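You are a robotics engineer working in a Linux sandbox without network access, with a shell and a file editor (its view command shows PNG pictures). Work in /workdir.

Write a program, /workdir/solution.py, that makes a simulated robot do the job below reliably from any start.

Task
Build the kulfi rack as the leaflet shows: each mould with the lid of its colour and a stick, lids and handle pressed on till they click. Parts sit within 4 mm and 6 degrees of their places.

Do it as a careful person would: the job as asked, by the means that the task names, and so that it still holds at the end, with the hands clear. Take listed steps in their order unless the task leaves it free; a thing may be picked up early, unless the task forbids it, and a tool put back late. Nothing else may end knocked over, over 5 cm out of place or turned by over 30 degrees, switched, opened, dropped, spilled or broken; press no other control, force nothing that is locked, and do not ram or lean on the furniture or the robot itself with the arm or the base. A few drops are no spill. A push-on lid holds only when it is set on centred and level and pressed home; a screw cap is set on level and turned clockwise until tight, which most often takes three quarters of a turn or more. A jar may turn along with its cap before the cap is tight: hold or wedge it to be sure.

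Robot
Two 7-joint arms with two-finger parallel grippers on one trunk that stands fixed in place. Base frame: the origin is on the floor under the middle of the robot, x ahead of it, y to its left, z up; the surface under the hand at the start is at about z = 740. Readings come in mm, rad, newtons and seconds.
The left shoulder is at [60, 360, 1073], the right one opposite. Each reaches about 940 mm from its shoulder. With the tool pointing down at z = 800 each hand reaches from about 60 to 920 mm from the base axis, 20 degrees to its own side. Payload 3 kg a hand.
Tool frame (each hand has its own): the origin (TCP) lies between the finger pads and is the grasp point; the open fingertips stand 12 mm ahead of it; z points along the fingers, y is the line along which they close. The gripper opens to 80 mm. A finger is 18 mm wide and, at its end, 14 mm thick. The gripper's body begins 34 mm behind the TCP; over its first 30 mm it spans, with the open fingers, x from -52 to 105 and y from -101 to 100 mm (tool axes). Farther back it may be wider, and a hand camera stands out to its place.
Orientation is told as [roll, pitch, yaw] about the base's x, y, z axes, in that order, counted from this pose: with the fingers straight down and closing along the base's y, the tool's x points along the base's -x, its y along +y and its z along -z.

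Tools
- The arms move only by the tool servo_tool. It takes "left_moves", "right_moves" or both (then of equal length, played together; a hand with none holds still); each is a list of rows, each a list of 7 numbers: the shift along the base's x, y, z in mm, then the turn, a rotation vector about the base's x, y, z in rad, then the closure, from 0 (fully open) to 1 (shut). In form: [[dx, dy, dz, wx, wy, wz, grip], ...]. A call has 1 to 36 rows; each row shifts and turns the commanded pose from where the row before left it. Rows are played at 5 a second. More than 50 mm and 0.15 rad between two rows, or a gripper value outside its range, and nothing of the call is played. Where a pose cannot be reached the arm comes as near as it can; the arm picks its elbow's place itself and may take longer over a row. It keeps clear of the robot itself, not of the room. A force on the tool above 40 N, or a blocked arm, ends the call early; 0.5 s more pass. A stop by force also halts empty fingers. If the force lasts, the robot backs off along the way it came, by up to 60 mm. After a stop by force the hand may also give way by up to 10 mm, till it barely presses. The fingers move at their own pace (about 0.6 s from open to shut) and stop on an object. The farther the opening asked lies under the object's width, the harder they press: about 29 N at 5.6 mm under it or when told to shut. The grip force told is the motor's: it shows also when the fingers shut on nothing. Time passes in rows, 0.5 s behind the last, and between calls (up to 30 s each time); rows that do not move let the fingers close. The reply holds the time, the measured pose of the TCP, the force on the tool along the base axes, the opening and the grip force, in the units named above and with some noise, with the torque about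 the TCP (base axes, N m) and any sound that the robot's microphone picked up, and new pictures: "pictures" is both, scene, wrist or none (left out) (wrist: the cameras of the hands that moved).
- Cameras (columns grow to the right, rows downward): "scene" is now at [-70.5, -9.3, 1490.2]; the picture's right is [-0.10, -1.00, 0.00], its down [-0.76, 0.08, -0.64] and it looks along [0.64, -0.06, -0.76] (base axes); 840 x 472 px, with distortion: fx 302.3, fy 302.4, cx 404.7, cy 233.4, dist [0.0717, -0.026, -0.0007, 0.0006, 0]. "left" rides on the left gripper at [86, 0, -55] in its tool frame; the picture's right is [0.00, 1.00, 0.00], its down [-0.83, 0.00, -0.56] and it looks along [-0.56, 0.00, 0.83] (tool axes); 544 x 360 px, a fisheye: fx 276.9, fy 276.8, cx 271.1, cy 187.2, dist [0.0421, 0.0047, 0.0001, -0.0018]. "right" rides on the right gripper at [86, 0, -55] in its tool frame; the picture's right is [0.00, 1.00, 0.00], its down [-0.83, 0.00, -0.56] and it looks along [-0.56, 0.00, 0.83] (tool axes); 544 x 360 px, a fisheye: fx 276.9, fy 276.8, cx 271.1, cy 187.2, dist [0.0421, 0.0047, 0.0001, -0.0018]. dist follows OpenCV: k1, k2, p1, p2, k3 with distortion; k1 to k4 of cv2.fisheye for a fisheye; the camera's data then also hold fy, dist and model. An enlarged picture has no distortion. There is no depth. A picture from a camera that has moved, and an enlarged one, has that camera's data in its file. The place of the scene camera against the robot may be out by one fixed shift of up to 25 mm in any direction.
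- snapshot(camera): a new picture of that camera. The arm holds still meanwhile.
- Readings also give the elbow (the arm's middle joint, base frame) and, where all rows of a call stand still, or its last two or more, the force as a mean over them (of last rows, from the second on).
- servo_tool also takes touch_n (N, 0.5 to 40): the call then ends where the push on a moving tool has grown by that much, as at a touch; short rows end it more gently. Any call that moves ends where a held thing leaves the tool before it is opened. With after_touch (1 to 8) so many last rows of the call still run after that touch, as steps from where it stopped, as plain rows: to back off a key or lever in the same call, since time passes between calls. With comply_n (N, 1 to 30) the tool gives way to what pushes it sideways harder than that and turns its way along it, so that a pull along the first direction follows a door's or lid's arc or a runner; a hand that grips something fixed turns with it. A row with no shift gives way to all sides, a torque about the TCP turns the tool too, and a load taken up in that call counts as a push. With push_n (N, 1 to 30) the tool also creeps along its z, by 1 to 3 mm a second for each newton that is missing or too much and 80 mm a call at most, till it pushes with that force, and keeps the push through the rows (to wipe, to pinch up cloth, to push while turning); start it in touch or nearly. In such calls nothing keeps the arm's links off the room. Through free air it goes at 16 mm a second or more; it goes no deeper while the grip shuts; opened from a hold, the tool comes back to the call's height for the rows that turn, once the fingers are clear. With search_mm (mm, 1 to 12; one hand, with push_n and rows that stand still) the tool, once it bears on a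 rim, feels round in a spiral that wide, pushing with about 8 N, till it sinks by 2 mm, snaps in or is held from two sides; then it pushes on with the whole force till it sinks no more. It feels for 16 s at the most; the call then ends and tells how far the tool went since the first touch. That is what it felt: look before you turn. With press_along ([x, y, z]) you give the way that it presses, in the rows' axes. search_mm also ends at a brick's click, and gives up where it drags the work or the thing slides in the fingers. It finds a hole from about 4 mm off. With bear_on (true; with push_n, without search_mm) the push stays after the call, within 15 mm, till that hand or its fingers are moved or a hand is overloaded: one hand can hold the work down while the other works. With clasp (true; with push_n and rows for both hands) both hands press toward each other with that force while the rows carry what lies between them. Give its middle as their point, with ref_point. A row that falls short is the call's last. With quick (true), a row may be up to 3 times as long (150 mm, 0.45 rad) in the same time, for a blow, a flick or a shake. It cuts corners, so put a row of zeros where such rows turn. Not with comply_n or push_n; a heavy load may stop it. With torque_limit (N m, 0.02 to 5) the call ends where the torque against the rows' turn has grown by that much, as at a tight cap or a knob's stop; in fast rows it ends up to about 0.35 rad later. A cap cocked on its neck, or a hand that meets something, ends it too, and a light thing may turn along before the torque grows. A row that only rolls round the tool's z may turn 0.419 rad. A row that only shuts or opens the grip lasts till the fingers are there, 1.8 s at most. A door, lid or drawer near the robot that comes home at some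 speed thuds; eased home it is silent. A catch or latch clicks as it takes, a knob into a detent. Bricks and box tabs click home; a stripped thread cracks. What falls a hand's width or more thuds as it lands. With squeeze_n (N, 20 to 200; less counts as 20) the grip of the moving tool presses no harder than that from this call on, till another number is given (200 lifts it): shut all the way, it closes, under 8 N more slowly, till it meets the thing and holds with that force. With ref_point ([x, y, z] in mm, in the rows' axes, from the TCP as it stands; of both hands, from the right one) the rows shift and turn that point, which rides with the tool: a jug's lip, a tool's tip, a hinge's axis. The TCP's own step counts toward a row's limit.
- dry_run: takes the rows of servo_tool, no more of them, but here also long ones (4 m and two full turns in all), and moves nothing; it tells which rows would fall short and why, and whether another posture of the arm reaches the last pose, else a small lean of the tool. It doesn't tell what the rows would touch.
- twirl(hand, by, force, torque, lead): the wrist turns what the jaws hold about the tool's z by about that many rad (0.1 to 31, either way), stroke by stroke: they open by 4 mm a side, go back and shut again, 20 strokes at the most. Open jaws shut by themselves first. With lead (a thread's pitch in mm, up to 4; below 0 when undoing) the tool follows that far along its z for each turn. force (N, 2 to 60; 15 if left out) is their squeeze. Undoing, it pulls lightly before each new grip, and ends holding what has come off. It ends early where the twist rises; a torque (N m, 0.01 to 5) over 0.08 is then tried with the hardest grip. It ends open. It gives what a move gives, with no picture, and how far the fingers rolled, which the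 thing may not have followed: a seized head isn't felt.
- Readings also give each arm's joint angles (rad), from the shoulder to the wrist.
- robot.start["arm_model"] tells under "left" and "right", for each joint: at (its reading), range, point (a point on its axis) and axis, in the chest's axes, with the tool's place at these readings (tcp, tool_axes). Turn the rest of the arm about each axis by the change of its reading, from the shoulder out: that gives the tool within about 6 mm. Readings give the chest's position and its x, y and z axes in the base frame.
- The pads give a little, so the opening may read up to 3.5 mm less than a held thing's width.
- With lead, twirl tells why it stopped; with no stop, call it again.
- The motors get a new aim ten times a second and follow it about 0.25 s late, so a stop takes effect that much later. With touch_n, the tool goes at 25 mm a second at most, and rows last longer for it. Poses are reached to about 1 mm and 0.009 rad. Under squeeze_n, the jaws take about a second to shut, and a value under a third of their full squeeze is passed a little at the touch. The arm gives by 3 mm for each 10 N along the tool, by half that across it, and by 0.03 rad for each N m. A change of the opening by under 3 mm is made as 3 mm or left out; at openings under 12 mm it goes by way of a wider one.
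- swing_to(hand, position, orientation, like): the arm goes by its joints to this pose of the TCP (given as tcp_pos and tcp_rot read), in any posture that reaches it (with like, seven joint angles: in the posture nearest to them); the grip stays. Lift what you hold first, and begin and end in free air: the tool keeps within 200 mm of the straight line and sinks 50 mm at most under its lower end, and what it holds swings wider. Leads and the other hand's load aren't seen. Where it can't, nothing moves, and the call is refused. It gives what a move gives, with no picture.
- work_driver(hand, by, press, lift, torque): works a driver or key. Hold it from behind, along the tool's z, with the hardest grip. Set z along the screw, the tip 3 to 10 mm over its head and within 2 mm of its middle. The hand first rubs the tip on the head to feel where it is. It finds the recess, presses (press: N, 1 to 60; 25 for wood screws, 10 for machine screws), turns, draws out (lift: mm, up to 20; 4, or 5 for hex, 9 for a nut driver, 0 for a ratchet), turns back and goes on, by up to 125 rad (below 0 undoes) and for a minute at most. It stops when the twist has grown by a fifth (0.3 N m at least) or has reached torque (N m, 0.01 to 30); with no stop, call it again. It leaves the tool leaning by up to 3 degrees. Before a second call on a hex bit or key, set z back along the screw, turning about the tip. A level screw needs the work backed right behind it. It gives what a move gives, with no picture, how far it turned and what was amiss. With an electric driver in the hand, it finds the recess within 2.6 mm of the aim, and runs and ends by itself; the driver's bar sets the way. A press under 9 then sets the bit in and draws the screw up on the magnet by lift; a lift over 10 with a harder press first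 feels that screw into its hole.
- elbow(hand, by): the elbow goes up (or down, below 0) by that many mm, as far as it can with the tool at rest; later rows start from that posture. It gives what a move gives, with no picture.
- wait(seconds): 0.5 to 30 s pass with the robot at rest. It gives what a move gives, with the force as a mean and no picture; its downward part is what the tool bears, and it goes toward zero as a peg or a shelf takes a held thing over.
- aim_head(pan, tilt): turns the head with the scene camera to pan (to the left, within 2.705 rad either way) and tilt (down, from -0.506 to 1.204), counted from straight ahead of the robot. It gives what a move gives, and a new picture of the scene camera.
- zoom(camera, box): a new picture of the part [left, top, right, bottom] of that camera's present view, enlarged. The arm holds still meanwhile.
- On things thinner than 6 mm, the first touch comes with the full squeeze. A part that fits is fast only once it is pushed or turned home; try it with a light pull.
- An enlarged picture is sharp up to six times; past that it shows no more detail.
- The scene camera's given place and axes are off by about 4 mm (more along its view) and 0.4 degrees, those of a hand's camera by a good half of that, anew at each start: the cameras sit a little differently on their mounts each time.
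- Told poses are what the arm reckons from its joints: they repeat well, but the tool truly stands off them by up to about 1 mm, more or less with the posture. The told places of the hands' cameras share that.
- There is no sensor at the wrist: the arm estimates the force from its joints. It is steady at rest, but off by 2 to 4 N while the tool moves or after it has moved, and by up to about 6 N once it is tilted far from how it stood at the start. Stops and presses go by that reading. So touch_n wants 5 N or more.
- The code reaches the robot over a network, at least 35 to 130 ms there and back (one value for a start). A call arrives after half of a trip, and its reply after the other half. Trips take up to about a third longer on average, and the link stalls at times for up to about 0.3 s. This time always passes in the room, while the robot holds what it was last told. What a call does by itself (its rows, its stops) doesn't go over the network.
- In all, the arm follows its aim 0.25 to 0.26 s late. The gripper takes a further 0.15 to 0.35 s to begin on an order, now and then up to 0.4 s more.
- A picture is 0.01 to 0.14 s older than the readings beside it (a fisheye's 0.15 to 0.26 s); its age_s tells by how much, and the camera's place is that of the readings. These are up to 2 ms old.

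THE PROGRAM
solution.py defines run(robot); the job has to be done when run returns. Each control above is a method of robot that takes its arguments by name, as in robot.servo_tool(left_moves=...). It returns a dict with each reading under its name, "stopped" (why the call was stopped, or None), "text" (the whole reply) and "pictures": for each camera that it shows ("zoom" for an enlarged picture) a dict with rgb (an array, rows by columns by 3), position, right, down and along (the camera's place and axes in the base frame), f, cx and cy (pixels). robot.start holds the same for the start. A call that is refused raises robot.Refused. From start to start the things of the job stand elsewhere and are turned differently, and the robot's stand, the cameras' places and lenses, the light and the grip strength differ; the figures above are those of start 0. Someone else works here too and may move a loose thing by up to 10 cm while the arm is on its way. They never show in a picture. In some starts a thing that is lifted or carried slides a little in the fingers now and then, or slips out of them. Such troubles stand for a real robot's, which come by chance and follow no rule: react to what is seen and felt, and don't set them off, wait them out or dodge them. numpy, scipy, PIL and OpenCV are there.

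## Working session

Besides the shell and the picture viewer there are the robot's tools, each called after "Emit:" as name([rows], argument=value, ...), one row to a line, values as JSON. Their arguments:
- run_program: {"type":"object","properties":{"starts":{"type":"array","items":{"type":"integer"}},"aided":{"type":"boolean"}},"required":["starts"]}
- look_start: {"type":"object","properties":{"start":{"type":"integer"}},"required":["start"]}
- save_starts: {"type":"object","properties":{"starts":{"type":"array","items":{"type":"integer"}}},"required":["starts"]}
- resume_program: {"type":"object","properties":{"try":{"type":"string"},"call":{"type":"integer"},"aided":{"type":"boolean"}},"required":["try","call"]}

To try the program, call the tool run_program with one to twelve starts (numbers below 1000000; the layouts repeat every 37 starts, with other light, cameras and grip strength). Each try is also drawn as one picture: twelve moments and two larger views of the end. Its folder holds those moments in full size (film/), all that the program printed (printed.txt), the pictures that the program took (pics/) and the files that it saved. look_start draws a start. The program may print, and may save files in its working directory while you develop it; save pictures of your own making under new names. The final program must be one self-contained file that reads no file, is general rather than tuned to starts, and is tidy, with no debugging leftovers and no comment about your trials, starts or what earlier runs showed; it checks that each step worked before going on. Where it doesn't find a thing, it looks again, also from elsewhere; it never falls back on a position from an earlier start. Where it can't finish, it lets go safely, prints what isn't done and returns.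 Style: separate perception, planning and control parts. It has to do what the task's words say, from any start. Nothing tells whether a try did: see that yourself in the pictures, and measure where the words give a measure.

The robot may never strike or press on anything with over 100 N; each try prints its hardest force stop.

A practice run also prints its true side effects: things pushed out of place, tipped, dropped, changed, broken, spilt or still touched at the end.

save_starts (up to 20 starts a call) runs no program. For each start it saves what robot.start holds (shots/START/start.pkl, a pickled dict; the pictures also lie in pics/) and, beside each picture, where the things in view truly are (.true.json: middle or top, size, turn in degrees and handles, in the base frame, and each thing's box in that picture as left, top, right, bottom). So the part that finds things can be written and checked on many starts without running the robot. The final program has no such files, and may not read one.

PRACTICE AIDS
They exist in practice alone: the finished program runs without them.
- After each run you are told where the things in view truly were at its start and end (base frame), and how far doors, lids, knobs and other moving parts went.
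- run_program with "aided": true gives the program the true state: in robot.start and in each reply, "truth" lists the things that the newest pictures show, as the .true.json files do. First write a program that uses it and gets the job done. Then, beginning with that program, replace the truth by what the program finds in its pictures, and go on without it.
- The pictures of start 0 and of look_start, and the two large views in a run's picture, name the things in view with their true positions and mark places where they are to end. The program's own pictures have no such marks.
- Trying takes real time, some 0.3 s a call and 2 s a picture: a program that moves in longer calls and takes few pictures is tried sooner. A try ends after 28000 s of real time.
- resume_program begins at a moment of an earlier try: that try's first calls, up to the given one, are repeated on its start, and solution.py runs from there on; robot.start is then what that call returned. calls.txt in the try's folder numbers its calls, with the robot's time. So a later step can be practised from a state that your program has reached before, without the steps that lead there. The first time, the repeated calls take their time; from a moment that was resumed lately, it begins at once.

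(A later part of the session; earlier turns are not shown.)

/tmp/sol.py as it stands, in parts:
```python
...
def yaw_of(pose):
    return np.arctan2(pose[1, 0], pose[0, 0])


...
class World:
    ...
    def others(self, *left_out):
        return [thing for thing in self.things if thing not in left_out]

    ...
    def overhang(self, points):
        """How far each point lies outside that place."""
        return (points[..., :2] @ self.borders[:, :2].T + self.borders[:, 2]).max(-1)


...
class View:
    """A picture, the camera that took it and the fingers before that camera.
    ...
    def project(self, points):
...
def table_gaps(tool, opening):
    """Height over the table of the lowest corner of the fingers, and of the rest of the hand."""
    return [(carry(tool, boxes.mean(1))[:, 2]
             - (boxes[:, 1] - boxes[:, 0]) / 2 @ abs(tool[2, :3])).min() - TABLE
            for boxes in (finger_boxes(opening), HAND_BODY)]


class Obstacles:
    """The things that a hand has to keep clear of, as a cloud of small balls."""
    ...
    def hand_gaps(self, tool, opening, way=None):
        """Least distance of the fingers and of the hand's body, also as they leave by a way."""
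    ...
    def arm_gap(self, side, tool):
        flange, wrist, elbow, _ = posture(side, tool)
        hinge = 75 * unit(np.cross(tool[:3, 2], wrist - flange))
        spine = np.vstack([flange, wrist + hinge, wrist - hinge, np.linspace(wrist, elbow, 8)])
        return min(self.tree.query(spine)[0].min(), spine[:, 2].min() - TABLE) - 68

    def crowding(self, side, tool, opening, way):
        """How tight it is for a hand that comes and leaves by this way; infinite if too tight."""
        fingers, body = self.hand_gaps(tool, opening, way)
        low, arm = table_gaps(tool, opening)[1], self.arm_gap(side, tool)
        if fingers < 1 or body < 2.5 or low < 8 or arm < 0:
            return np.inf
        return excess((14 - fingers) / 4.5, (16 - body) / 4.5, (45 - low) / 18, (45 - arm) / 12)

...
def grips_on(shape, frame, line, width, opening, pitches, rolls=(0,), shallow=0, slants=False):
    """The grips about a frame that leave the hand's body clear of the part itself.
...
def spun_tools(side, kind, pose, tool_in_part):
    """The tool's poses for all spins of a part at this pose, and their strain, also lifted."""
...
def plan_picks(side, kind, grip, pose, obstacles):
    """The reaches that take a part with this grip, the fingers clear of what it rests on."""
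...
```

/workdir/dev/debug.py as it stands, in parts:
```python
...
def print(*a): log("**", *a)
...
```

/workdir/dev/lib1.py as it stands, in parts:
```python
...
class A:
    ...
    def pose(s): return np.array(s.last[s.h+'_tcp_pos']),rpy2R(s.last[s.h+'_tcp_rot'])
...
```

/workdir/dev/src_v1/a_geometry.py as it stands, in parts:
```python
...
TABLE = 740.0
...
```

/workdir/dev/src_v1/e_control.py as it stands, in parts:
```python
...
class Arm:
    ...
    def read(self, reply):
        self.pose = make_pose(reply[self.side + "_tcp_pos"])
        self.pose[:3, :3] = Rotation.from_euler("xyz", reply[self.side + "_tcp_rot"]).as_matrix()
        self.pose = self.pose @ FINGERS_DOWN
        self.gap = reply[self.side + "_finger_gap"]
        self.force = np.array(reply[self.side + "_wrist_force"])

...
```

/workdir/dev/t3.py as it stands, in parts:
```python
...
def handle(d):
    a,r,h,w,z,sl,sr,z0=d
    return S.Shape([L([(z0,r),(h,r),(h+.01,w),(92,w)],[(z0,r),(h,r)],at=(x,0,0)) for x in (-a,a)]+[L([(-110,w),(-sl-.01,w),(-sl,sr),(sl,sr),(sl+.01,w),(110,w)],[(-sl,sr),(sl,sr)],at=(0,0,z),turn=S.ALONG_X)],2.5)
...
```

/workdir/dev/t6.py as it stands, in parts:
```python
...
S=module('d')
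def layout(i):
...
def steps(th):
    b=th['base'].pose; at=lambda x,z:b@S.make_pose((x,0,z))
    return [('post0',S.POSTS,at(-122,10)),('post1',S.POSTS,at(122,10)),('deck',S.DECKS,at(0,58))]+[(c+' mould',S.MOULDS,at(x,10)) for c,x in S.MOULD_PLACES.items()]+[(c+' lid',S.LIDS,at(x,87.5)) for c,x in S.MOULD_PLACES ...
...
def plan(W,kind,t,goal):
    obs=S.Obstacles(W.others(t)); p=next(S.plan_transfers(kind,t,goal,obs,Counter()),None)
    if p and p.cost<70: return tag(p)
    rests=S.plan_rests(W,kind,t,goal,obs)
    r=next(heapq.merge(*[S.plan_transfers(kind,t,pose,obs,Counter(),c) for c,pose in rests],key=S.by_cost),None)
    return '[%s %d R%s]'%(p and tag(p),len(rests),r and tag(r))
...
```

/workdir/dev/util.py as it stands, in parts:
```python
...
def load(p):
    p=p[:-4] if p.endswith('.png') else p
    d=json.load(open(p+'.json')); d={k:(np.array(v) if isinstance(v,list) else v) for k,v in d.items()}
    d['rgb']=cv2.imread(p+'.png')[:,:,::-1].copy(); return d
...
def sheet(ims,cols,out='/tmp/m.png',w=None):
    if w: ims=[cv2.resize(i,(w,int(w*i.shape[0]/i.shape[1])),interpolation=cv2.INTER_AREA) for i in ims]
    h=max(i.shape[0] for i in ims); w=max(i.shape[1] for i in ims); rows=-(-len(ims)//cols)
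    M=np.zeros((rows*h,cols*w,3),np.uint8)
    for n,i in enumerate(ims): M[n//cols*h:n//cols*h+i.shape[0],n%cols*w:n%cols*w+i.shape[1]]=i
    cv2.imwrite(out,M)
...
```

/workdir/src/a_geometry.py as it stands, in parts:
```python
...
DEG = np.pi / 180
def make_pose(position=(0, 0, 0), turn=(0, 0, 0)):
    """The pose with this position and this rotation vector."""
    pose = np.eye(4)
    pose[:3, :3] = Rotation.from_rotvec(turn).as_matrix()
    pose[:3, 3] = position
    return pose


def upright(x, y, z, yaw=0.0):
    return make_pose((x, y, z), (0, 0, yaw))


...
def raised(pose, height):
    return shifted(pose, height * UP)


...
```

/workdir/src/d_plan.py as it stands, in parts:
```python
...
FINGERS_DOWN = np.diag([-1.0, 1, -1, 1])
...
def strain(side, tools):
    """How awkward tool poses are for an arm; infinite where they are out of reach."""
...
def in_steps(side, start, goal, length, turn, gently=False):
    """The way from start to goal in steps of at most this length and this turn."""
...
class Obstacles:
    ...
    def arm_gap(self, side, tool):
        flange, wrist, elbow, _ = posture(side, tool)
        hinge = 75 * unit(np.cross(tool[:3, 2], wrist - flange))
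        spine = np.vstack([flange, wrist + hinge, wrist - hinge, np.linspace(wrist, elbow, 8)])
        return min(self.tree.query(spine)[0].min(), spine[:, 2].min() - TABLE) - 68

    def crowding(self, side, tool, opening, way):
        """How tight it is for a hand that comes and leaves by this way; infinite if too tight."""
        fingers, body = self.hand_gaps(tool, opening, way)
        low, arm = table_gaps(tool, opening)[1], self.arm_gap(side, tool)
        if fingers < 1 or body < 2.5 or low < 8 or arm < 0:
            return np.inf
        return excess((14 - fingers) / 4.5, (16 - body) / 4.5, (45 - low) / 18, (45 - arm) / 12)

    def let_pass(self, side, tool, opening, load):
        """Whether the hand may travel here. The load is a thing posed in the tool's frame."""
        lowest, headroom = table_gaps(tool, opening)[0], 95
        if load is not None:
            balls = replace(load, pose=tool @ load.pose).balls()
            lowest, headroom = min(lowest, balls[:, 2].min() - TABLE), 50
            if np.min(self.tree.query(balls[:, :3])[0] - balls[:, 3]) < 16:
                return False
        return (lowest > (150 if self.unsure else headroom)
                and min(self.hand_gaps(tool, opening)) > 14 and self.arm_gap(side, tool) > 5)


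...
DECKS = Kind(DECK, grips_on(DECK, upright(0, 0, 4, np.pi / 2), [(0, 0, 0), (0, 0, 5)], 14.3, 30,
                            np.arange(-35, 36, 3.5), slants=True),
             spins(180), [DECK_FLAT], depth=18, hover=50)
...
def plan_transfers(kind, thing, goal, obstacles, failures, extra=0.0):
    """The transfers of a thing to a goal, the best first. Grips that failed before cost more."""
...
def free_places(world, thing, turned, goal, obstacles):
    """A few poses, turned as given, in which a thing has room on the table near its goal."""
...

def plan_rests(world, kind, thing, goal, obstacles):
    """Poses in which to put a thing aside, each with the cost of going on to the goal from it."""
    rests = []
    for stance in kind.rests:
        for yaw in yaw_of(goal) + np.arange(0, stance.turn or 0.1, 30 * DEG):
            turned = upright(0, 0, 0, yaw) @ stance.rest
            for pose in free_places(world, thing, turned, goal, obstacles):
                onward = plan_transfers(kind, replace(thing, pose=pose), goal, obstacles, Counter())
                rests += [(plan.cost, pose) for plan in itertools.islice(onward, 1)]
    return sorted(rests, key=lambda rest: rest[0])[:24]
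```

```bash
cd /workdir/dev; cat > t15.py <<'E'
from t6 import *
for i in (1,35):
    W,th=layout(i)
    st=steps(th)
    for n,k,g in st[:2]: th[n].pose=g
    n,kind,goal=st[2]; t=th[n]; obs=S.Obstacles(W.others(t))
    print(i,'deck',t.pose[:3,3],np.degrees(S.yaw_of(t.pose)),'goal',goal[:3,3],np.degrees(S.yaw_of(goal)))
    for side in S.SIDES:
      for grip in kind.grips:
        pitch=round(np.degrees(np.arctan2(grip.pose[2,0],-grip.pose[2,2])))
        costs,tools=S.spun_tools(side,kind,t.pose,grip.pose)
        c2,t2=S.spun_tools(side,kind,goal,grip.pose)
        pk=next(S.plan_picks(side,kind,grip,t.pose,obs),None)
        print(side,pitch,'pick',costs,[ (np.round(obs.hand_gaps(x,30,S.UP),1),np.round(obs.hand_gaps(x,30,-x[:3,2]),1)) for x in tools], pk and round(pk.cost),'place',c2,[round(obs.crowding(side,x,30,S.UP)) if obs.crowding(side,x,30,S.UP)<1e9 else None for x in t2])
E
python3 t15.py 2>&1 | sed 's/array//g' | cut -c1-200
```

```text
1 deck [585. 150. 760.] -138.0 goal [661.  16. 798.] -135.0
left -35 pick [3.73 7.35] [(([ 2. , 20.6]), ([ 2. , 33.9])), (([  2.4, -22.4]), ([ -3.8, -21.2]))] None place [2.87  inf] [None, None]
left -32 pick [2.85 6.34] [(([ 1.4, 17.2]), ([ 1.4, 35.8])), (([  2.9, -23. ]), ([ -7. , -22.1]))] None place [1.76  inf] [None, None]
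left -28 pick [1.91 5.55] [(([ 1.2, 13.4]), ([ 1.2, 21.2])), (([  3.2, -22.9]), ([ -8.3, -23.6]))] 11 place [ 1.17 11.96] [None, None]
left -24 pick [1.11 4.99] [(([ 1.5, 10.2]), ([ 1.5, 17.7])), (([  2.6, -22.7]), ([ -8.5, -22.6]))] 11 place [0.85 8.45] [None, None]
left -21 pick [0.58 4.62] [(([2. , 7.5]), ([ 2. , 13.9])), (([  2.1, -22.2]), ([ -4., -21.]))] 12 place [0.68 5.85] [None, None]
left -18 pick [0.35 4.34] [(([2.5, 4.4]), ([2.5, 9.8])), (([  2. , -17.4]), ([ -0.8, -20.6]))] 12 place [0.55 4.06] [None, None]
left -14 pick [0.23  inf] [(([2.9, 1.1]), ([2.9, 5.6])), (([  2.2, -16. ]), ([  2.2, -16.9]))] 15 place [0.45 3.07] [None, None]
left -10 pick [0.13  inf] [(([ 3.3, -2.5]), ([3.3, 0.8])), (([  2.7, -17.3]), ([  2.7, -15.4]))] None place [0.37 2.78] [None, None]
left -7 pick [0.06  inf] [(([ 3.6, -6.5]), ([ 3.6, -4.3])), (([  3.2, -18.9]), ([  3.2, -19. ]))] None place [0.32 2.65] [None, 2]
left -4 pick [0.02  inf] [(([  3.8, -10.6]), ([ 3.8, -9.5])), (([  3.6, -19. ]), ([  3.6, -19. ]))] None place [0.29 2.59] [None, 0]
left 0 pick [0.01  inf] [(([  4. , -14.9]), ([  4. , -14.9])), (([  4., -19.]), ([  4., -19.]))] None place [0.27 2.61] [None, 0]
left 4 pick [0.05  inf] [(([  3.6, -17.2]), ([  3.6, -16.1])), (([  3.8, -19. ]), ([  3.8, -19. ]))] None place [0.31 2.71] [None, 0]
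left 7 pick [0.14  inf] [(([  3.2, -16.6]), ([  3.2, -16.6])), (([  3.6, -19. ]), ([  3.6, -19. ]))] None place [0.41 2.85] [None, 0]
left 10 pick [0.31  inf] [(([  2.7, -16.4]), ([  2.7, -14.9])), (([  3.3, -19. ]), ([  3.3, -19. ]))] None place [0.57 3.03] [3, 0]
left 14 pick [0.53  inf] [(([  2.2, -15.7]), ([  2.2, -16.9])), (([  2.9, -19. ]), ([  2.9, -19. ]))] None place [0.91 3.26] [0, 0]
left 18 pick [0.81  inf] [(([  2. , -17.4]), ([ -0.8, -20.6])), (([  2.5, -19. ]), ([  2.5, -19. ]))] None place [1.94 3.54] [0, 0]
left 21 pick [1.16  inf] [(([  2.1, -22.2]), ([ -4., -21.])), (([  2., -19.]), ([  2., -19.]))] None place [3.75 3.9 ] [1, 0]
left 24 pick [1.55  inf] [(([  2.6, -22.7]), ([ -8.5, -22.6])), (([  1.5, -19. ]), ([  1.5, -19. ]))] None place [6.35 4.34] [3, 0]
left 28 pick [ 2. inf] [(([  3.2, -22.9]), ([ -8.3, -23.6])), (([  1.2, -18.4]), ([  1.2, -18.4]))] None place [9.74  inf] [7, 2]
left 32 pick [2.49  inf] [(([  2.9, -23. ]), ([ -7. , -22.1])), (([  1.4, -13.3]), ([  1.4, -13.3]))] None place [inf inf] [None, 4]
left 35 pick [3.02  inf] [(([  2.4, -22.4]), ([ -3.8, -21.2])), (([ 2. , -7.9]), ([ 2. , -7.9]))] None place [inf inf] [None, None]
right -35 pick [10.05  6.28] [(([ 2. , 20.6]), ([ 2. , 33.9])), (([  2.4, -22.4]), ([ -3.8, -21.2]))] None place [5.71 4.76] [None, None]
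right -32 pick [8.57 5.18] [(([ 1.4, 17.2]), ([ 1.4, 35.8])), (([  2.9, -23. ]), ([ -7. , -22.1]))] None place [4.52 3.53] [None, None]
right -28 pick [7.36 4.34] [(([ 1.2, 13.4]), ([ 1.2, 21.2])), (([  3.2, -22.9]), ([ -8.3, -23.6]))] 17 place [3.58 2.63] [None, None]
right -24 pick [6.4  3.73] [(([ 1.5, 10.2]), ([ 1.5, 17.7])), (([  2.6, -22.7]), ([ -8.5, -22.6]))] 16 place [2.86 2.02] [None, None]
right -21 pick [5.66 3.32] [(([2. , 7.5]), ([ 2. , 13.9])), (([  2.1, -22.2]), ([ -4., -21.]))] 17 place [2.34 1.64] [None, None]
right -18 pick [5.03 2.99] [(([2.5, 4.4]), ([2.5, 9.8])), (([  2. , -17.4]), ([ -0.8, -20.6]))] 17 place [1.92 1.33] [None, None]
right -14 pick [4.5  2.72] [(([2.9, 1.1]), ([2.9, 5.6])), (([  2.2, -16. ]), ([  2.2, -16.9]))] 19 place [1.58 1.07] [None, None]
right -10 pick [4.04 2.51] [(([ 3.3, -2.5]), ([3.3, 0.8])), (([  2.7, -17.3]), ([  2.7, -15.4]))] None place [1.31 0.86] [None, None]
right -7 pick [3.68 2.36] [(([ 3.6, -6.5]), ([ 3.6, -4.3])), (([  3.2, -18.9]), ([  3.2, -19. ]))] None place [1.13 0.71] [None, 2]
right -4 pick [3.39 2.27] [(([  3.8, -10.6]), ([ 3.8, -9.5])), (([  3.6, -19. ]), ([  3.6, -19. ]))] None place [1.03 0.62] [None, 0]
right 0 pick [3.19 2.23] [(([  4. , -14.9]), ([  4. , -14.9])), (([  4., -19.]), ([  4., -19.]))] None place [0.98 0.58] [None, 0]
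right 4 pick [3.1  2.26] [(([  3.6, -17.2]), ([  3.6, -16.1])), (([  3.8, -19. ]), ([  3.8, -19. ]))] None place [1.  0.6] [None, 0]
right 7 pick [3.08 2.35] [(([  3.2, -16.6]), ([  3.2, -16.6])), (([  3.6, -19. ]), ([  3.6, -19. ]))] None place [1.07 0.68] [None, 0]
right 10 pick [3.14 2.51] [(([  2.7, -16.4]), ([  2.7, -14.9])), (([  3.3, -19. ]), ([  3.3, -19. ]))] None place [1.2  0.81] [3, 0]
right 14 pick [3.26 2.73] [(([  2.2, -15.7]), ([  2.2, -16.9])), (([  2.9, -19. ]), ([  2.9, -19. ]))] None place [1.39 1.  ] [0, 0]
right 18 pick [3.46 3.03] [(([  2. , -17.4]), ([ -0.8, -20.6])), (([  2.5, -19. ]), ([  2.5, -19. ]))] None place [1.63 1.24] [0, 0]
right 21 pick [3.74 3.41] [(([  2.1, -22.2]), ([ -4., -21.])), (([  2., -19.]), ([  2., -19.]))] None place [1.93 1.53] [1, 0]
right 24 pick [4.11 3.86] [(([  2.6, -22.7]), ([ -8.5, -22.6])), (([  1.5, -19. ]), ([  1.5, -19. ]))] None place [2.27 1.86] [3, 0]
right 28 pick [4.54 4.41] [(([  3.2, -22.9]), ([ -8.3, -23.6])), (([  1.2, -18.4]), ([  1.2, -18.4]))] None place [2.68 2.25] [7, 2]
right 32 pick [5.04 5.04] [(([  2.9, -23. ]), ([ -7. , -22.1])), (([  1.4, -13.3]), ([  1.4, -13.3]))] None place [3.26 2.67] [None, 4]
right 35 pick [5.62 5.77] [(([  2.4, -22.4]), ([ -3.8, -21.2])), (([ 2. , -7.9]), ([ 2. , -7.9]))] None place [3.98 3.14] [None, None]
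35 deck [363. 337. 760.] -92.0 goal [530. 344. 798.] -74.0
left -35 pick [ inf 4.85] [(([ 2. , 20.6]), ([ 2. , 33.9])), (([  2.4, -22.4]), ([ -3.8, -21.2]))] None place [9.3  4.54] [None, 3]
left -32 pick [ inf 3.81] [(([ 1.4, 17.2]), ([ 1.4, 35.8])), (([  2.9, -23. ]), ([ -7. , -22.1]))] None place [7.71 3.5 ] [None, 0]
left -28 pick [inf  3.] [(([ 1.2, 13.4]), ([ 1.2, 21.2])), (([  3.2, -22.9]), ([ -8.3, -23.6]))] None place [5.58 2.69] [None, 0]
left -24 pick [ inf 2.51] [(([ 1.5, 10.2]), ([ 1.5, 17.7])), (([  2.6, -22.7]), ([ -8.5, -22.6]))] None place [3.53 2.08] [None, 0]
left -21 pick [inf 2.6] [(([2. , 7.5]), ([ 2. , 13.9])), (([  2.1, -22.2]), ([ -4., -21.]))] None place [1.95 1.65] [None, 0]
left -18 pick [inf 3.2] [(([2.5, 4.4]), ([2.5, 9.8])), (([  2. , -17.4]), ([ -0.8, -20.6]))] None place [0.91 1.31] [None, 0]
left -14 pick [ inf 4.25] [(([2.9, 1.1]), ([2.9, 5.6])), (([  2.2, -16. ]), ([  2.2, -16.9]))] None place [0.38 1.02] [None, 0]
left -10 pick [ inf 5.77] [(([ 3.3, -2.5]), ([3.3, 0.8])), (([  2.7, -17.3]), ([  2.7, -15.4]))] None place [0.26 0.79] [None, 0]
left -7 pick [ inf 7.71] [(([ 3.6, -6.5]), ([ 3.6, -4.3])), (([  3.2, -18.9]), ([  3.2, -19. ]))] None place [0.19 0.62] [None, 0]
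left -4 pick [inf inf] [(([  3.8, -10.6]), ([ 3.8, -9.5])), (([  3.6, -19. ]), ([  3.6, -19. ]))] None place [0.15 0.51] [None, 0]
left 0 pick [inf inf] [(([  4. , -14.9]), ([  4. , -14.9])), (([  4., -19.]), ([  4., -19.]))] None place [0.14 0.47] [7, 0]
left 4 pick [inf inf] [(([  3.6, -17.2]), ([  3.6, -16.1])), (([  3.8, -19. ]), ([  3.8, -19. ]))] None place [0.17 0.48] [5, 0]
left 7 pick [7.02  inf] [(([  3.2, -16.6]), ([  3.2, -16.6])), (([  3.6, -19. ]), ([  3.6, -19. ]))] None place [0.26 0.51] [1, 0]
left 10 pick [5.06  inf] [(([  2.7, -16.4]), ([  2.7, -14.9])), (([  3.3, -19. ]), ([  3.3, -19. ]))] None place [0.42 0.56] [0, 0]
left 14 pick [3.55  inf] [(([  2.2, -15.7]), ([  2.2, -16.9])), (([  2.9, -19. ]), ([  2.9, -19. ]))] None place [0.65 0.64] [0, 0]
left 18 pick [2.48  inf] [(([  2. , -17.4]), ([ -0.8, -20.6])), (([  2.5, -19. ]), ([  2.5, -19. ]))] None place [0.93 1.15] [0, 0]
left 21 pick [1.89  inf] [(([  2.1, -22.2]), ([ -4., -21.])), (([  2., -19.]), ([  2., -19.]))] None place [1.28 2.16] [0, 0]
left 24 pick [1.76  inf] [(([  2.6, -22.7]), ([ -8.5, -22.6])), (([  1.5, -19. ]), ([  1.5, -19. ]))] None place [1.67 3.67] [0, 1]
left 28 pick [2.09  inf] [(([  3.2, -22.9]), ([ -8.3, -23.6])), (([  1.2, -18.4]), ([  1.2, -18.4]))] None place [2.12 5.51] [0, 2]
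left 32 pick [2.59  inf] [(([  2.9, -23. ]), ([ -7. , -22.1])), (([  1.4, -13.3]), ([  1.4, -13.3]))] None place [2.62 7.25] [0, 3]
left 35 pick [3.13  inf] [(([  2.4, -22.4]), ([ -3.8, -21.2])), (([ 2. , -7.9]), ([ 2. , -7.9]))] None place [3.15 8.25] [0, 6]
right -35 pick [11.24   inf] [(([ 2. , 20.6]), ([ 2. , 33.9])), (([  2.4, -22.4]), ([ -3.8, -21.2]))] None place [13.7  inf] [None, 3]
right -32 pick [10.13   inf] [(([ 1.4, 17.2]), ([ 1.4, 35.8])), (([  2.9, -23. ]), ([ -7. , -22.1]))] None place [13.66   inf] [None, 0]
right -28 pick [9.28  inf] [(([ 1.2, 13.4]), ([ 1.2, 21.2])), (([  3.2, -22.9]), ([ -8.3, -23.6]))] 19 place [14.04   inf] [None, 0]
right -24 pick [ 8.69 17.48] [(([ 1.5, 10.2]), ([ 1.5, 17.7])), (([  2.6, -22.7]), ([ -8.5, -22.6]))] 18 place [14.85   inf] [None, 0]
right -21 pick [ 8.34 15.48] [(([2. , 7.5]), ([ 2. , 13.9])), (([  2.1, -22.2]), ([ -4., -21.]))] 20 place [16.11   inf] [None, 0]
right -18 pick [ 8.13 13.76] [(([2.5, 4.4]), ([2.5, 9.8])), (([  2. , -17.4]), ([ -0.8, -20.6]))] 20 place [inf inf] [None, 0]
right -14 pick [ 8.03 12.29] [(([2.9, 1.1]), ([2.9, 5.6])), (([  2.2, -16. ]), ([  2.2, -16.9]))] 23 place [inf inf] [None, 0]
right -10 pick [ 8.04 11.05] [(([ 3.3, -2.5]), ([3.3, 0.8])), (([  2.7, -17.3]), ([  2.7, -15.4]))] None place [inf inf] [None, 0]
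right -7 pick [ 8.18 10.03] [(([ 3.6, -6.5]), ([ 3.6, -4.3])), (([  3.2, -18.9]), ([  3.2, -19. ]))] None place [inf inf] [None, 0]
right -4 pick [8.45 9.21] [(([  3.8, -10.6]), ([ 3.8, -9.5])), (([  3.6, -19. ]), ([  3.6, -19. ]))] None place [inf inf] [None, 0]
right 0 pick [8.88 8.58] [(([  4. , -14.9]), ([  4. , -14.9])), (([  4., -19.]), ([  4., -19.]))] None place [inf inf] [7, 0]
right 4 pick [9.48 8.13] [(([  3.6, -17.2]), ([  3.6, -16.1])), (([  3.8, -19. ]), ([  3.8, -19. ]))] None place [inf inf] [5, 0]
right 7 pick [10.27  7.83] [(([  3.2, -16.6]), ([  3.2, -16.6])), (([  3.6, -19. ]), ([  3.6, -19. ]))] None place [inf inf] [1, 0]
right 10 pick [11.27  7.67] [(([  2.7, -16.4]), ([  2.7, -14.9])), (([  3.3, -19. ]), ([  3.3, -19. ]))] None place [inf inf] [0, 0]
right 14 pick [12.5   7.63] [(([  2.2, -15.7]), ([  2.2, -16.9])), (([  2.9, -19. ]), ([  2.9, -19. ]))] None place [inf inf] [0, 0]
right 18 pick [13.95  7.7 ] [(([  2. , -17.4]), ([ -0.8, -20.6])), (([  2.5, -19. ]), ([  2.5, -19. ]))] None place [inf inf] [0, 0]
right 21 pick [15.66  7.86] [(([  2.1, -22.2]), ([ -4., -21.])), (([  2., -19.]), ([  2., -19.]))] None place [  inf 16.04] [0, 0]
right 24 pick [17.61  8.11] [(([  2.6, -22.7]), ([ -8.5, -22.6])), (([  1.5, -19. ]), ([  1.5, -19. ]))] None place [  inf 14.73] [0, 1]
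right 28 pick [ inf 8.43] [(([  3.2, -22.9]), ([ -8.3, -23.6])), (([  1.2, -18.4]), ([  1.2, -18.4]))] None place [  inf 13.73] [0, 2]
right 32 pick [ inf 8.81] [(([  2.9, -23. ]), ([ -7. , -22.1])), (([  1.4, -13.3]), ([  1.4, -13.3]))] None place [  inf 12.99] [0, 4]
right 35 pick [ inf 9.24] [(([  2.4, -22.4]), ([ -3.8, -21.2])), (([ 2. , -7.9]), ([ 2. , -7.9]))] None place [  inf 12.49] [0, 9]
```

```bash
cd /workdir/dev; cat > t16.py <<'E'
from t6 import *
ims=[]
for i in map(int,sys.argv[1:]):
    W,th=layout(i)
    v=S.View(load(f'/workdir/shots/{i}/pics/000_scene.png'))
    # top-down rectified
    xs,ys=np.meshgrid(np.arange(1100,0,-2.2),np.arange(800,-800,-2.2),indexing='ij')
    P=np.stack([xs,ys,xs*0+740],-1); uv=v.project(P).astype(np.float32)
    im=cv2.remap(v.rgb[:,:,::-1].astype(np.uint8).copy(),uv,None,cv2.INTER_LINEAR)
    im[abs(W.overhang(P))<1.5]=(0,0,255)
    cv2.putText(im,str(i),(3,14),0,0.5,(0,255,255),1)
    ims.append(im)
sheet(ims,2)
E
python3 t16.py 1 35 11 33
```

```text
(no output)
```

View /tmp/m.png

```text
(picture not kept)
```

```bash
cd /workdir/runs; ls; for r in $(ls -d *_start1 *_start72 *_start35 *_start38 2>/dev/null); do echo == $r; grep -A14 "STEP deck" $r/log.txt | cut -c1-190 | head -24; grep "\*\* " $r/log.txt | tail -1; done
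```

```text
002_start1
004_start5
005_start5
006_start5
007_start5
008_start5
009_start5
010_start5
011_start5
012_start0
012_start1
013_start43
013_start46
013_start48
013_start53
013_start55
013_start60
013_start64
013_start65
013_start69
013_start72
014_start14
015_start5
016_start5
017_start0
017_start2
017_start3
017_start4
018_start10
018_start13
018_start15
018_start16
018_start17
018_start18
018_start19
018_start20
018_start6
018_start7
018_start8
018_start9
019_start8
== 002_start1
== 012_start1
== 013_start72grep: 002_start1/log.txt: No such file or directory
grep: 002_start1/log.txt: No such file or directory
grep: 012_start1/log.txt: No such file or directory
grep: 012_start1/log.txt: No such file or directory
grep: 013_start72/log.txt: No such file or directory
grep: 013_start72/log.txt: No such file or directory
```

```bash
cd /workdir; python3 - <<'E'
import pickle,numpy as np
d=pickle.load(open('shots/35/start.pkl','rb'))
m=d['arm_model']['left']
np.set_printoptions(precision=3,suppress=True)
print(m if not isinstance(m,dict) else {k:v for k,v in m.items()})
E
cat dev/t12.py
```

```text
{'at': [-0.45012, -0.63076, 0.02321, 2.74942, 0.01606, 1.02364, -0.43982], 'range': [[-2.86234, 2.86234], [-1.72788, 1.72788], [-2.86234, 2.86234], [0.10472, 3.03687], [-2.86234, 2.86234], [-0.57596, 3.12414], [-3.64774, 2.07694]], 'point': [[60.0, 360.0, 0.0], [60.0, 360.0, 0.0], [-107.8, 278.9, 255.2], [-47.0, 306.2, 303.8], [289.0, 462.8, 174.2], [289.0, 462.8, 174.2], [368.6, 500.2, 67.1]], 'axis': [[0.0, 0.0, -1.0], [-0.4351, 0.9004, 0.0], [0.531, 0.2566, -0.8076], [-0.4181, 0.9083, 0.0137], [-0.7724, -0.3634, 0.521], [-0.4257, 0.9048, 0.0], [0.0008, 0.0004, 1.0]], 'slides': [False, False, False, False, False, False, False], 'tcp': [368.5, 500.2, -32.9], 'tool_axes':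 [[-1.0, 0.0001, 0.0008], [0.0001, 1.0, -0.0004], [-0.0008, -0.0004, -1.0]]}
from util import *; import pickle
from scipy.spatial.transform import Rotation as R
S=module('d'); AM=pickle.load(open('/workdir/shots/2/start.pkl','rb'))['arm_model']
def fk(side,q):
    m=AM[side]; T=np.eye(4); P=[]
    for p,a,at,x in zip(m['point'],m['axis'],m['at'],q):
        P.append(S.carry(T,p)+(0,0,1073)); T=T@S.make_pose(p)@S.make_pose(turn=np.array(a)*(x-at))@S.make_pose(-np.array(p))
    return P
if __name__=='__main__':
  rows=[]
  for r in sorted(glob.glob('/workdir/runs/018*')):
    for n,h,p,rot,q,e,tq,ff in pickle.load(open(r+'/joints.pkl','rb')):
        T=S.make_pose(p); T[:3,:3]=R.from_euler('xyz',rot).as_matrix(); T=T@S.FINGERS_DOWN
        fl,w,el,roll=S.posture(h,T); P=fk(h,q)
        rows.append((int(r.split('start')[1]),n,h=='left',np.linalg.norm(P[4]-w),P[4][2]-w[2],np.linalg.norm(el-e),np.degrees(roll),np.linalg.norm(w-S.shoulder_of(h)),np.linalg.norm(P[4]-S.shoulder_of(h)),*np.degrees(q),*p))
  A=np.array(rows); np.set_printoptions(precision=0)
  for s in np.unique(A[:,0]):
    B=A[A[:,0]==s]; print(int(s),'wrist err',np.percentile(B[:,3],[50,90,100]),'dz',B[:,4].min().round(),'elbow err',np.percentile(B[:,5],[50,90,100]))
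  B=A[(A[:,0]==6)&(A[:,1]>95)&(A[:,1]<156)&(A[:,2]==0)]; print(B[:,1:])
  B=A[(A[:,0]==17)&(A[:,1]>19)&(A[:,1]<27)]; print(B[:,1:])
  B=A[(A[:,0]==8)][::14]; print(B[:,1:])
```

```bash
cd /workdir; cat src/a_geometry.py src/b_fit.py src/c_find.py src/d_plan.py > solution.py; cat >> solution.py <<'E'

def run(robot):
    def pose_of(r, s):
        p = make_pose(r[s + "_tcp_pos"]); p[:3, :3] = Rotation.from_euler("xyz", r[s + "_tcp_rot"]).as_matrix(); return p @ FINGERS_DOWN
    def row(a, b): return [float(v) for v in (*(b[:3, 3] - a[:3, 3]), *Rotation.from_matrix(b[:3, :3] @ a[:3, :3].T).as_rotvec(), 0)]
    cur = pose_of(robot.start, "left")
    deck = upright(363, 337, 760, -92 * DEG)
    for grip in DECKS.grips:
        pitch = round(np.degrees(np.arctan2(grip.pose[2, 0], -grip.pose[2, 2])))
        if pitch not in (-28, -24, -18, -14, 0): continue
        tool = deck @ grip.pose
        ps = [cur, raised(tool, 200), raised(tool, 120), raised(tool, 60), tool]
        r = robot.dry_run(left_moves=[row(a, b) for a, b in zip(ps, ps[1:])])
        print(pitch, strain("left", tool), r["text"][:330].replace("\n", " | "))
    tool = deck @ [g for g in DECKS.grips if round(np.degrees(np.arctan2(g.pose[2, 0], -g.pose[2, 2]))) == -18][0].pose
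    for h in (250, 150, 100, 70, 40):
        ps = [cur] + in_steps("left", cur, raised(tool, h), 30, 0.1)
        r = robot.servo_tool(left_moves=[row(a, b) for a, b in zip(ps, ps[1:])]); cur = pose_of(r, "left")
        print(h, (cur[:3, 3] - raised(tool, h)[:3, 3]).round(1), np.degrees(r["left_tcp_rot"]).round(), np.degrees(r["left_joint angles"]).round(), r["left_elbow"], r["stopped"])
E
```

```text
(no output)
```

Emit:
run_program(starts=[35])

```text
start 35: the program ran to its end; ended at 7 s after 10 calls; force stops 0; side effects: none; picture: runs/020_start35/film.png
truly, at the start (base frame, mm): kulfi rack base middle [530.0, 344.0, 753.0], turned -74.0 degrees; rack post middle [543.0, 109.0, 782.0], turned -86.0 degrees; rack post middle [549.0, 37.0, 782.0], turned -86.0 degrees; holed deck middle [363.0, 337.0, 762.0], turned -92.0 degrees; orange kulfi mould middle [483.0, 560.0, 782.0], turned 168.0 degrees; bamboo stick middle [582.0, 130.0, 810.0], turned -86.0 degrees; green kulfi mould middle [434.0, 640.0, 782.0], turned 175.0 degrees; bamboo stick middle [585.0, 94.0, 810.0], turned -86.0 degrees; pink kulfi mould middle [591.0, 583.0, 782.0], turned -35.0 degrees; bamboo stick middle [587.0, 58.0, 810.0], turned -86.0 degrees; purple kulfi mould middle [365.0, 577.0, 782.0], turned -119.0 degrees; bamboo stick middle [590.0, 22.0, 810.0], turned -86.0 degrees; orange mould lid middle [761.0, 73.0, 749.0], turned 65.0 degrees; green mould lid middle [341.0, 92.0, 749.0], turned -178.0 degrees; pink mould lid middle [454.0, 64.0, 749.0], turned -176.0 degrees; purple mould lid middle [424.0, 150.0, 749.0], turned -109.0 degrees
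truly, at the end (base frame, mm): kulfi rack base middle [530.0, 344.0, 753.0], turned -74.0 degrees; rack post middle [543.0, 109.0, 782.0], turned -86.0 degrees; rack post middle [549.0, 37.0, 782.0], turned -86.0 degrees; holed deck middle [363.0, 337.0, 762.0], turned -92.0 degrees; orange kulfi mould middle [483.0, 560.0, 782.0], turned 168.0 degrees; bamboo stick middle [582.0, 130.0, 810.0], turned -86.0 degrees; green kulfi mould middle [434.0, 640.0, 782.0], turned 175.0 degrees; bamboo stick middle [585.0, 94.0, 810.0], turned -86.0 degrees; pink kulfi mould middle [591.0, 583.0, 782.0], turned -35.0 degrees; bamboo stick middle [587.0, 58.0, 810.0], turned -86.0 degrees; purple kulfi mould middle [365.0, 577.0, 782.0], turned -119.0 degrees; bamboo stick middle [590.0, 22.0, 810.0], turned -86.0 degrees; orange mould lid middle [761.0, 73.0, 749.0], turned 65.0 degrees; green mould lid middle [341.0, 92.0, 749.0], turned -178.0 degrees; pink mould lid middle [454.0, 64.0, 749.0], turned -176.0 degrees; purple mould lid middle [424.0, 150.0, 749.0], turned -109.0 degrees
-28 inf left hand would fall short: row 1, 2, 3, 4 (row 1: joint 2, 4 at its end (1 is at the shoulder); short by 51.0 mm and 0.14 rad; another posture of the arm reaches the last pose)
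-24 inf left hand would fall short: row 1, 2, 3, 4 (row 1: joint 2, 4 at its end (1 is at the shoulder); short by 40.0 mm and 0.087 rad; another posture of the arm reaches the last pose)
-18 inf left hand would fall short: row 2, 3, 4 (row 2: joint 2, 4 at its end (1 is at the shoulder); short by 81.0 mm and 0.0 rad; another posture of the arm reaches the last pose)
-14 inf every row is in reach
0 12.239623472076067 every row is in reach
250 [-0.3 -0.1  0.4] [  0. -17.  -2.] [-30. -66.  43. 174.  51.  56. -32.] [-142.0, 179.0, 1254.9] None
150 [ 2.1 -0.3 51. ] [ -0. -17.  -2.] [-52. -99.  72. 174.  86.  89. -47.] [-71.0, 62.0, 1050.0] None
100 [ 3.5 -0.7 92.6] [ -0. -17.  -2.] [-52. -99.  74. 174.  88.  89. -48.] [-69.9, 62.0, 1048.0] None
70 [  4.7  -0.7 116.6] [ -0. -17.  -2.] [-52. -99.  76. 174.  90.  89. -48.] [-70.1, 62.0, 1044.9] None
40 [  6.2  -1.  137.4] [  0. -17.  -2.] [-52. -99.  78. 174.  92.  89. -47.] [-68.1, 60.9, 1041.1] None
```

```bash
cd /workdir/dev; cat > t15.py <<'E'
from t6 import *
for i,name in ((11,'pink mould'),(33,'pink lid')):
    W,th=layout(i)
    st=steps(th); key=name.split()[1]
    for n,k,g in st:
        if n.startswith('stick') or (key=='mould' and 'lid' in n): break
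        if n!=name and n in th: th[n].pose=g
    n,kind,goal=[s for s in st if s[0]==name][0]; t=th[n]; obs=S.Obstacles(W.others(t))
    print(i,n,t.pose[:3,3],'goal',goal[:3,3], plan(W,kind,t,goal))
    print({k:v.pose[:2,3].round().tolist() for k,v in th.items() if np.linalg.norm(v.pose[:2,3]-t.pose[:2,3])<300}, np.degrees(S.yaw_of(th['leaflet'].pose)))
    for side in S.SIDES:
      for grip in kind.grips:
        pitch=round(np.degrees(np.arctan2(grip.pose[2,0],-grip.pose[2,2])))
        costs,tools=S.spun_tools(side,kind,t.pose,grip.pose)
        if costs.min()>1e9: continue
        g=[(min(obs.hand_gaps(x,grip.opening,S.UP)+[obs.arm_gap(side,x)]),c,np.round(obs.hand_gaps(x,grip.opening,S.UP)+[obs.arm_gap(side,x),S.table_gaps(x,grip.opening)[1]]).tolist()) for c,x in zip(costs,tools) if c<1e9]
        pk=next(S.plan_picks(side,kind,grip,t.pose,obs),None)
        print(side,pitch,len(g),max(g)[1].round(),max(g)[2],pk and round(pk.cost))
E
python3 t15.py 2>&1 | cut -c1-260
```

```text
11 pink mould [957. 218. 740.] goal [721.13   1.16 750.  ] [None 10 Rl+70:32]
{'base': [737.0, 23.0], 'post0': [809.0, 122.0], 'deck': [737.0, 23.0], 'orange mould': [785.0, 89.0], 'green mould': [753.0, 45.0], 'pink mould': [957.0, 218.0], 'leaflet': [864.0, 15.0]} -134.93842860378047
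left -91 2 66.0 [40.0, 39.0, -19.0, -39.0] None
left -84 2 54.0 [40.0, 40.0, -21.0, -31.0] None
left -77 3 44.0 [40.0, 40.0, 8.0, -22.0] None
left -70 5 35.0 [40.0, 40.0, 15.0, -12.0] None
left -63 4 27.0 [40.0, 40.0, 4.0, -1.0] None
left -56 7 21.0 [40.0, 40.0, 14.0, 11.0] 32
left -49 6 17.0 [40.0, 40.0, 8.0, 24.0] 28
left 49 4 12.0 [40.0, 40.0, -25.0, 67.0] None
left 56 4 12.0 [40.0, 40.0, -31.0, 58.0] None
left 63 4 14.0 [40.0, 40.0, 4.0, 50.0] 26
left 70 5 16.0 [40.0, 40.0, 15.0, 42.0] 22
left 77 5 17.0 [40.0, 40.0, 8.0, 34.0] 27
left 84 5 17.0 [40.0, 40.0, -21.0, 27.0] None
left 91 4 20.0 [40.0, 39.0, -19.0, 19.0] None
33 pink lid [ 866. -156.  740.] goal [666.88   2.07 827.5 ] [None 3 RNone]
{'base': [665.0, 29.0], 'post1': [674.0, -93.0], 'deck': [665.0, 29.0], 'stick0': [750.0, -155.0], 'green mould': [663.0, 56.0], 'stick1': [749.0, -191.0], 'pink mould': [667.0, 2.0], 'stick2': [748.0, -226.0], 'purple mould': [671.0, -52.0], 'stick3': [746.0,
right -91 5 60.0 [36.0, -44.0, -66.0, -107.0] None
right -84 5 48.0 [30.0, -37.0, -40.0, -100.0] None
right -77 7 38.0 [29.0, -22.0, -35.0, -92.0] None
right -70 9 29.0 [29.0, -21.0, -24.0, -83.0] None
right -63 15 21.0 [30.0, -16.0, -19.0, -72.0] None
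right -56 17 15.0 [40.0, -22.0, -22.0, -60.0] None
right -49 17 10.0 [40.0, -19.0, -22.0, -48.0] None
right -42 17 8.0 [37.0, -13.0, -25.0, -34.0] None
right -35 16 4.0 [40.0, -14.0, -15.0, -20.0] None
right -28 16 5.0 [40.0, -15.0, -15.0, -5.0] None
right -21 14 8.0 [40.0, -12.0, -13.0, 9.0] None
right -14 9 10.0 [40.0, -6.0, -6.0, 24.0] None
right 14 7 10.0 [40.0, -6.0, -6.0, 35.0] None
right 21 9 8.0 [40.0, -12.0, -13.0, 28.0] None
right 28 11 5.0 [40.0, -15.0, -15.0, 20.0] None
right 35 11 4.0 [40.0, -17.0, -21.0, 12.0] None
right 42 13 8.0 [37.0, -13.0, -25.0, 3.0] None
right 49 14 4.0 [40.0, -19.0, -22.0, -5.0] None
right 56 14 5.0 [40.0, -22.0, -22.0, -13.0] None
right 63 15 8.0 [30.0, -16.0, -19.0, -21.0] None
right 70 14 9.0 [29.0, -21.0, -24.0, -29.0] None
right 77 14 12.0 [39.0, -26.0, -17.0, -36.0] None
right 84 11 11.0 [37.0, -35.0, -40.0, -42.0] None
right 91 10 14.0 [40.0, -47.0, -66.0, -48.0] None
```

```bash
cd /workdir/dev; cat > t17.py <<'E'
from t6 import *
W,th=layout(33)
t=th['pink lid']; print(th['leaflet'].pose[:3,3], [ (k,v.pose[:3,3]) for k,v in th.items() if 'stick' in k or k=='holder'], [t.pose[:3,3] for t in W.things if t.name=='wall'])
for pitch in (7,10,14,21,28):
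  for sg in (1,-1):
    grip=S.grips_on(S.LID,S.upright(0,0,6),[(0,0,0),(0,0,12)],47,64,[sg*pitch])[0]
    costs,tools=S.spun_tools('right',S.LIDS,t.pose,grip.pose)
    for c,x in zip(costs,tools):
        if c<1e9:
            x=S.raised(x,8)
            g={o.name:round(S.Obstacles([o]).hand_gaps(x,64,S.UP)[1]) for o in W.others(t)}
            g={k:v for k,v in g.items() if v<15}
            if min(g.values(),default=9)>-12: print(sg*pitch,'%.0f'%c,'cam dir %.0f'%np.degrees(np.arctan2(x[1,0],x[0,0])),g)
E
python3 t17.py 2>&1 | cut -c1-260
```

```text
[773.11 149.31 738.73] [('stick0', array([ 750., -155.,  748.])), ('stick1', array([ 749., -191.,  748.])), ('stick2', array([ 748., -226.,  748.])), ('stick3', array([ 746., -263.,  748.])), ('holder', array([ 708.5, -207. ,  740. ]))] [array([1018.11,  149.2
14 10 cam dir 26 {'leaflet': 1}
14 10 cam dir -19 {'leaflet': -11}
14 9 cam dir -12 {'leaflet': -11}
14 9 cam dir -4 {'leaflet': -9}
14 9 cam dir 3 {'leaflet': -7}
14 9 cam dir 11 {'leaflet': -5}
14 9 cam dir 18 {'leaflet': -5}
-14 10 cam dir 161 {'holder': 10, 'leaflet': -11}
-14 9 cam dir 168 {'stick0': 2, 'holder': -4, 'leaflet': -11}
-14 8 cam dir -169 {'stick0': 3, 'stick1': -8, 'holder': -7, 'leaflet': -5}
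-14 8 cam dir -162 {'stick1': -9, 'stick2': 9, 'holder': -7, 'leaflet': -5}
-14 8 cam dir -154 {'stick1': -1, 'stick2': 5, 'holder': -5, 'leaflet': 1}
-14 9 cam dir -147 {'stick2': 5, 'holder': 9, 'leaflet': 4}
-14 9 cam dir -139 {'stick2': 6, 'holder': 7, 'leaflet': 10}
21 7 cam dir 26 {'stick0': 5, 'leaflet': 2}
21 8 cam dir -27 {'stick0': 5, 'stick1': 8, 'leaflet': -10}
21 6 cam dir -4 {'stick1': 14, 'leaflet': -10}
21 5 cam dir 3 {'leaflet': -7}
21 5 cam dir 11 {'stick0': 13, 'leaflet': -4}
21 6 cam dir 18 {'stick0': 10, 'leaflet': -2}
-21 8 cam dir 154 {'stick0': 5, 'stick1': 8, 'leaflet': -10}
-21 5 cam dir -154 {'stick0': 5, 'stick1': -1, 'stick2': -2, 'holder': -5, 'leaflet': 2}
-21 5 cam dir -147 {'stick0': 14, 'stick2': -1, 'holder': 0, 'leaflet': 6}
-21 6 cam dir -139 {'stick0': 6, 'stick1': 11, 'stick2': 4, 'holder': 2, 'leaflet': 14}
-21 7 cam dir -132 {'stick0': -3, 'holder': 13}
-21 8 cam dir -124 {'stick0': 4, 'stick1': 13}
-21 10 cam dir -116 {'stick0': 0, 'stick1': 3, 'holder': 8}
28 6 cam dir 26 {'stick0': 1, 'stick1': 0, 'leaflet': 4}
28 12 cam dir 71 {'stick0': 6, 'stick1': 1, 'stick2': 8, 'holder': 0}
28 4 cam dir -4 {'stick0': -4, 'stick1': -5, 'leaflet': -10}
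28 3 cam dir 3 {'stick0': -4, 'stick1': -1, 'stick2': 13, 'leaflet': -6}
28 3 cam dir 11 {'stick0': -6, 'stick1': 1, 'stick2': 8, 'leaflet': -4}
28 4 cam dir 18 {'stick0': -9, 'stick1': 2, 'stick2': 13, 'leaflet': 1}
-28 3 cam dir -154 {'stick0': 1, 'stick1': -1, 'stick2': -5, 'holder': -5, 'leaflet': 4}
-28 4 cam dir -147 {'stick0': 1, 'stick1': -3, 'stick2': -5, 'holder': -5, 'leaflet': 9}
-28 4 cam dir -139 {'stick0': -7, 'stick1': 0, 'stick2': 4, 'holder': -2}
-28 5 cam dir -132 {'stick0': -3, 'stick1': 8, 'stick2': 9, 'holder': 7}
-28 6 cam dir -124 {'stick0': -5, 'stick1': 0, 'stick2': 10, 'holder': 14}
-28 8 cam dir -116 {'stick0': 0, 'stick1': -1, 'holder': 2}
-28 10 cam dir -109 {'stick0': 6, 'stick1': 1, 'stick2': 8, 'holder': 0}
```

```bash
cd /workdir; python3 - <<'E'
import re
p='src/d_plan.py'; s=open(p).read()
s=s.replace("spine[:, 2].min() - TABLE) - 68","spine[:, 2].min() - TABLE) - 56")
s=s.replace("(45 - low) / 18, (45 - arm) / 12)","(45 - low) / 18, (55 - arm) / 12)")
s=s.replace("self.arm_gap(side, tool) > 5)","self.arm_gap(side, tool) > 17)")
old=s[s.index("def plan_rests"):]
new='''def rest_poses(world, kind, thing, goal, obstacles):
    """Free places on the table, and for the deck its stand, drawn back from the handle."""
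    for stance in kind.rests:
        for yaw in yaw_of(goal) + np.arange(0, stance.turn or 0.1, 30 * DEG):
            turned = upright(0, 0, 0, yaw) @ stance.rest
            yield from free_places(world, thing, turned, goal, obstacles)
    for tray in world.things:
        if kind is DECKS and tray.shape is TRAY:
            yield from (tray.pose @ upright(x, -19, DECK_STAND[2]) for x in (-25, 0, 25))


def plan_rests(world, kind, thing, goal, obstacles):
    """Poses in which to put a thing aside, each with the cost of going on to the goal from it."""
    rests = []
    for pose in rest_poses(world, kind, thing, goal, obstacles):
        onward = plan_transfers(kind, replace(thing, pose=pose), goal, obstacles, Counter())
        rests += [(plan.cost, pose) for plan in itertools.islice(onward, 1)]
    return sorted(rests, key=lambda rest: rest[0])[:24]
'''
s=s.replace(old,new); open(p,'w').write(s)
E
cd dev; python3 t6.py 1 35 33 11 36
```

```text
1 [None 4 Rr-21:22] r-21:6 [None 3 Rl-24:34] l+28:7 l+14:3 l+0:3 r+0:2 l+0:2 r-14:3 r+0:1 r+0:1 r-14:2 r+0:1 r+0:0 r+0:0 l+7:2 38s
35 l-21:10 l-28:9 [None 3 Rr-24:79] l+0:1 l+0:2 l+0:2 l-7:2 l-21:27 l+7:1 l+0:0 l+7:1 l+0:0 l+0:0 l+0:0 l+0:0 l+0:12 10s
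33 l-21:22 r-21:5 l-18/:18 l+7:2 l+7:3 l+7:3 l+0:2 r-7:3 r+0:1 r-14:36 r+0:1 r-7:2 r+0:1 r+0:0 r+0:0 l-7:2 9s
11 l-21:17 r-21:8 r-14/:36 l-7:2 l+28:14 l-49:55 l+28:6 l+14:3 l-7:2 r-7:1 r-7:2 l+14:4 r-21:2 r-7:1 r+0:0 l+7:2 8s
36 [None 4 Rr-21:12] r-21:7 l-18/:20 l+7:2 l+28:13 l+21:7 l+28:8 l+0:2 r-7:1 r-7:3 r+0:1 r-14:2 r+0:1 r+0:0 r+0:0 l+7:2 34s
```

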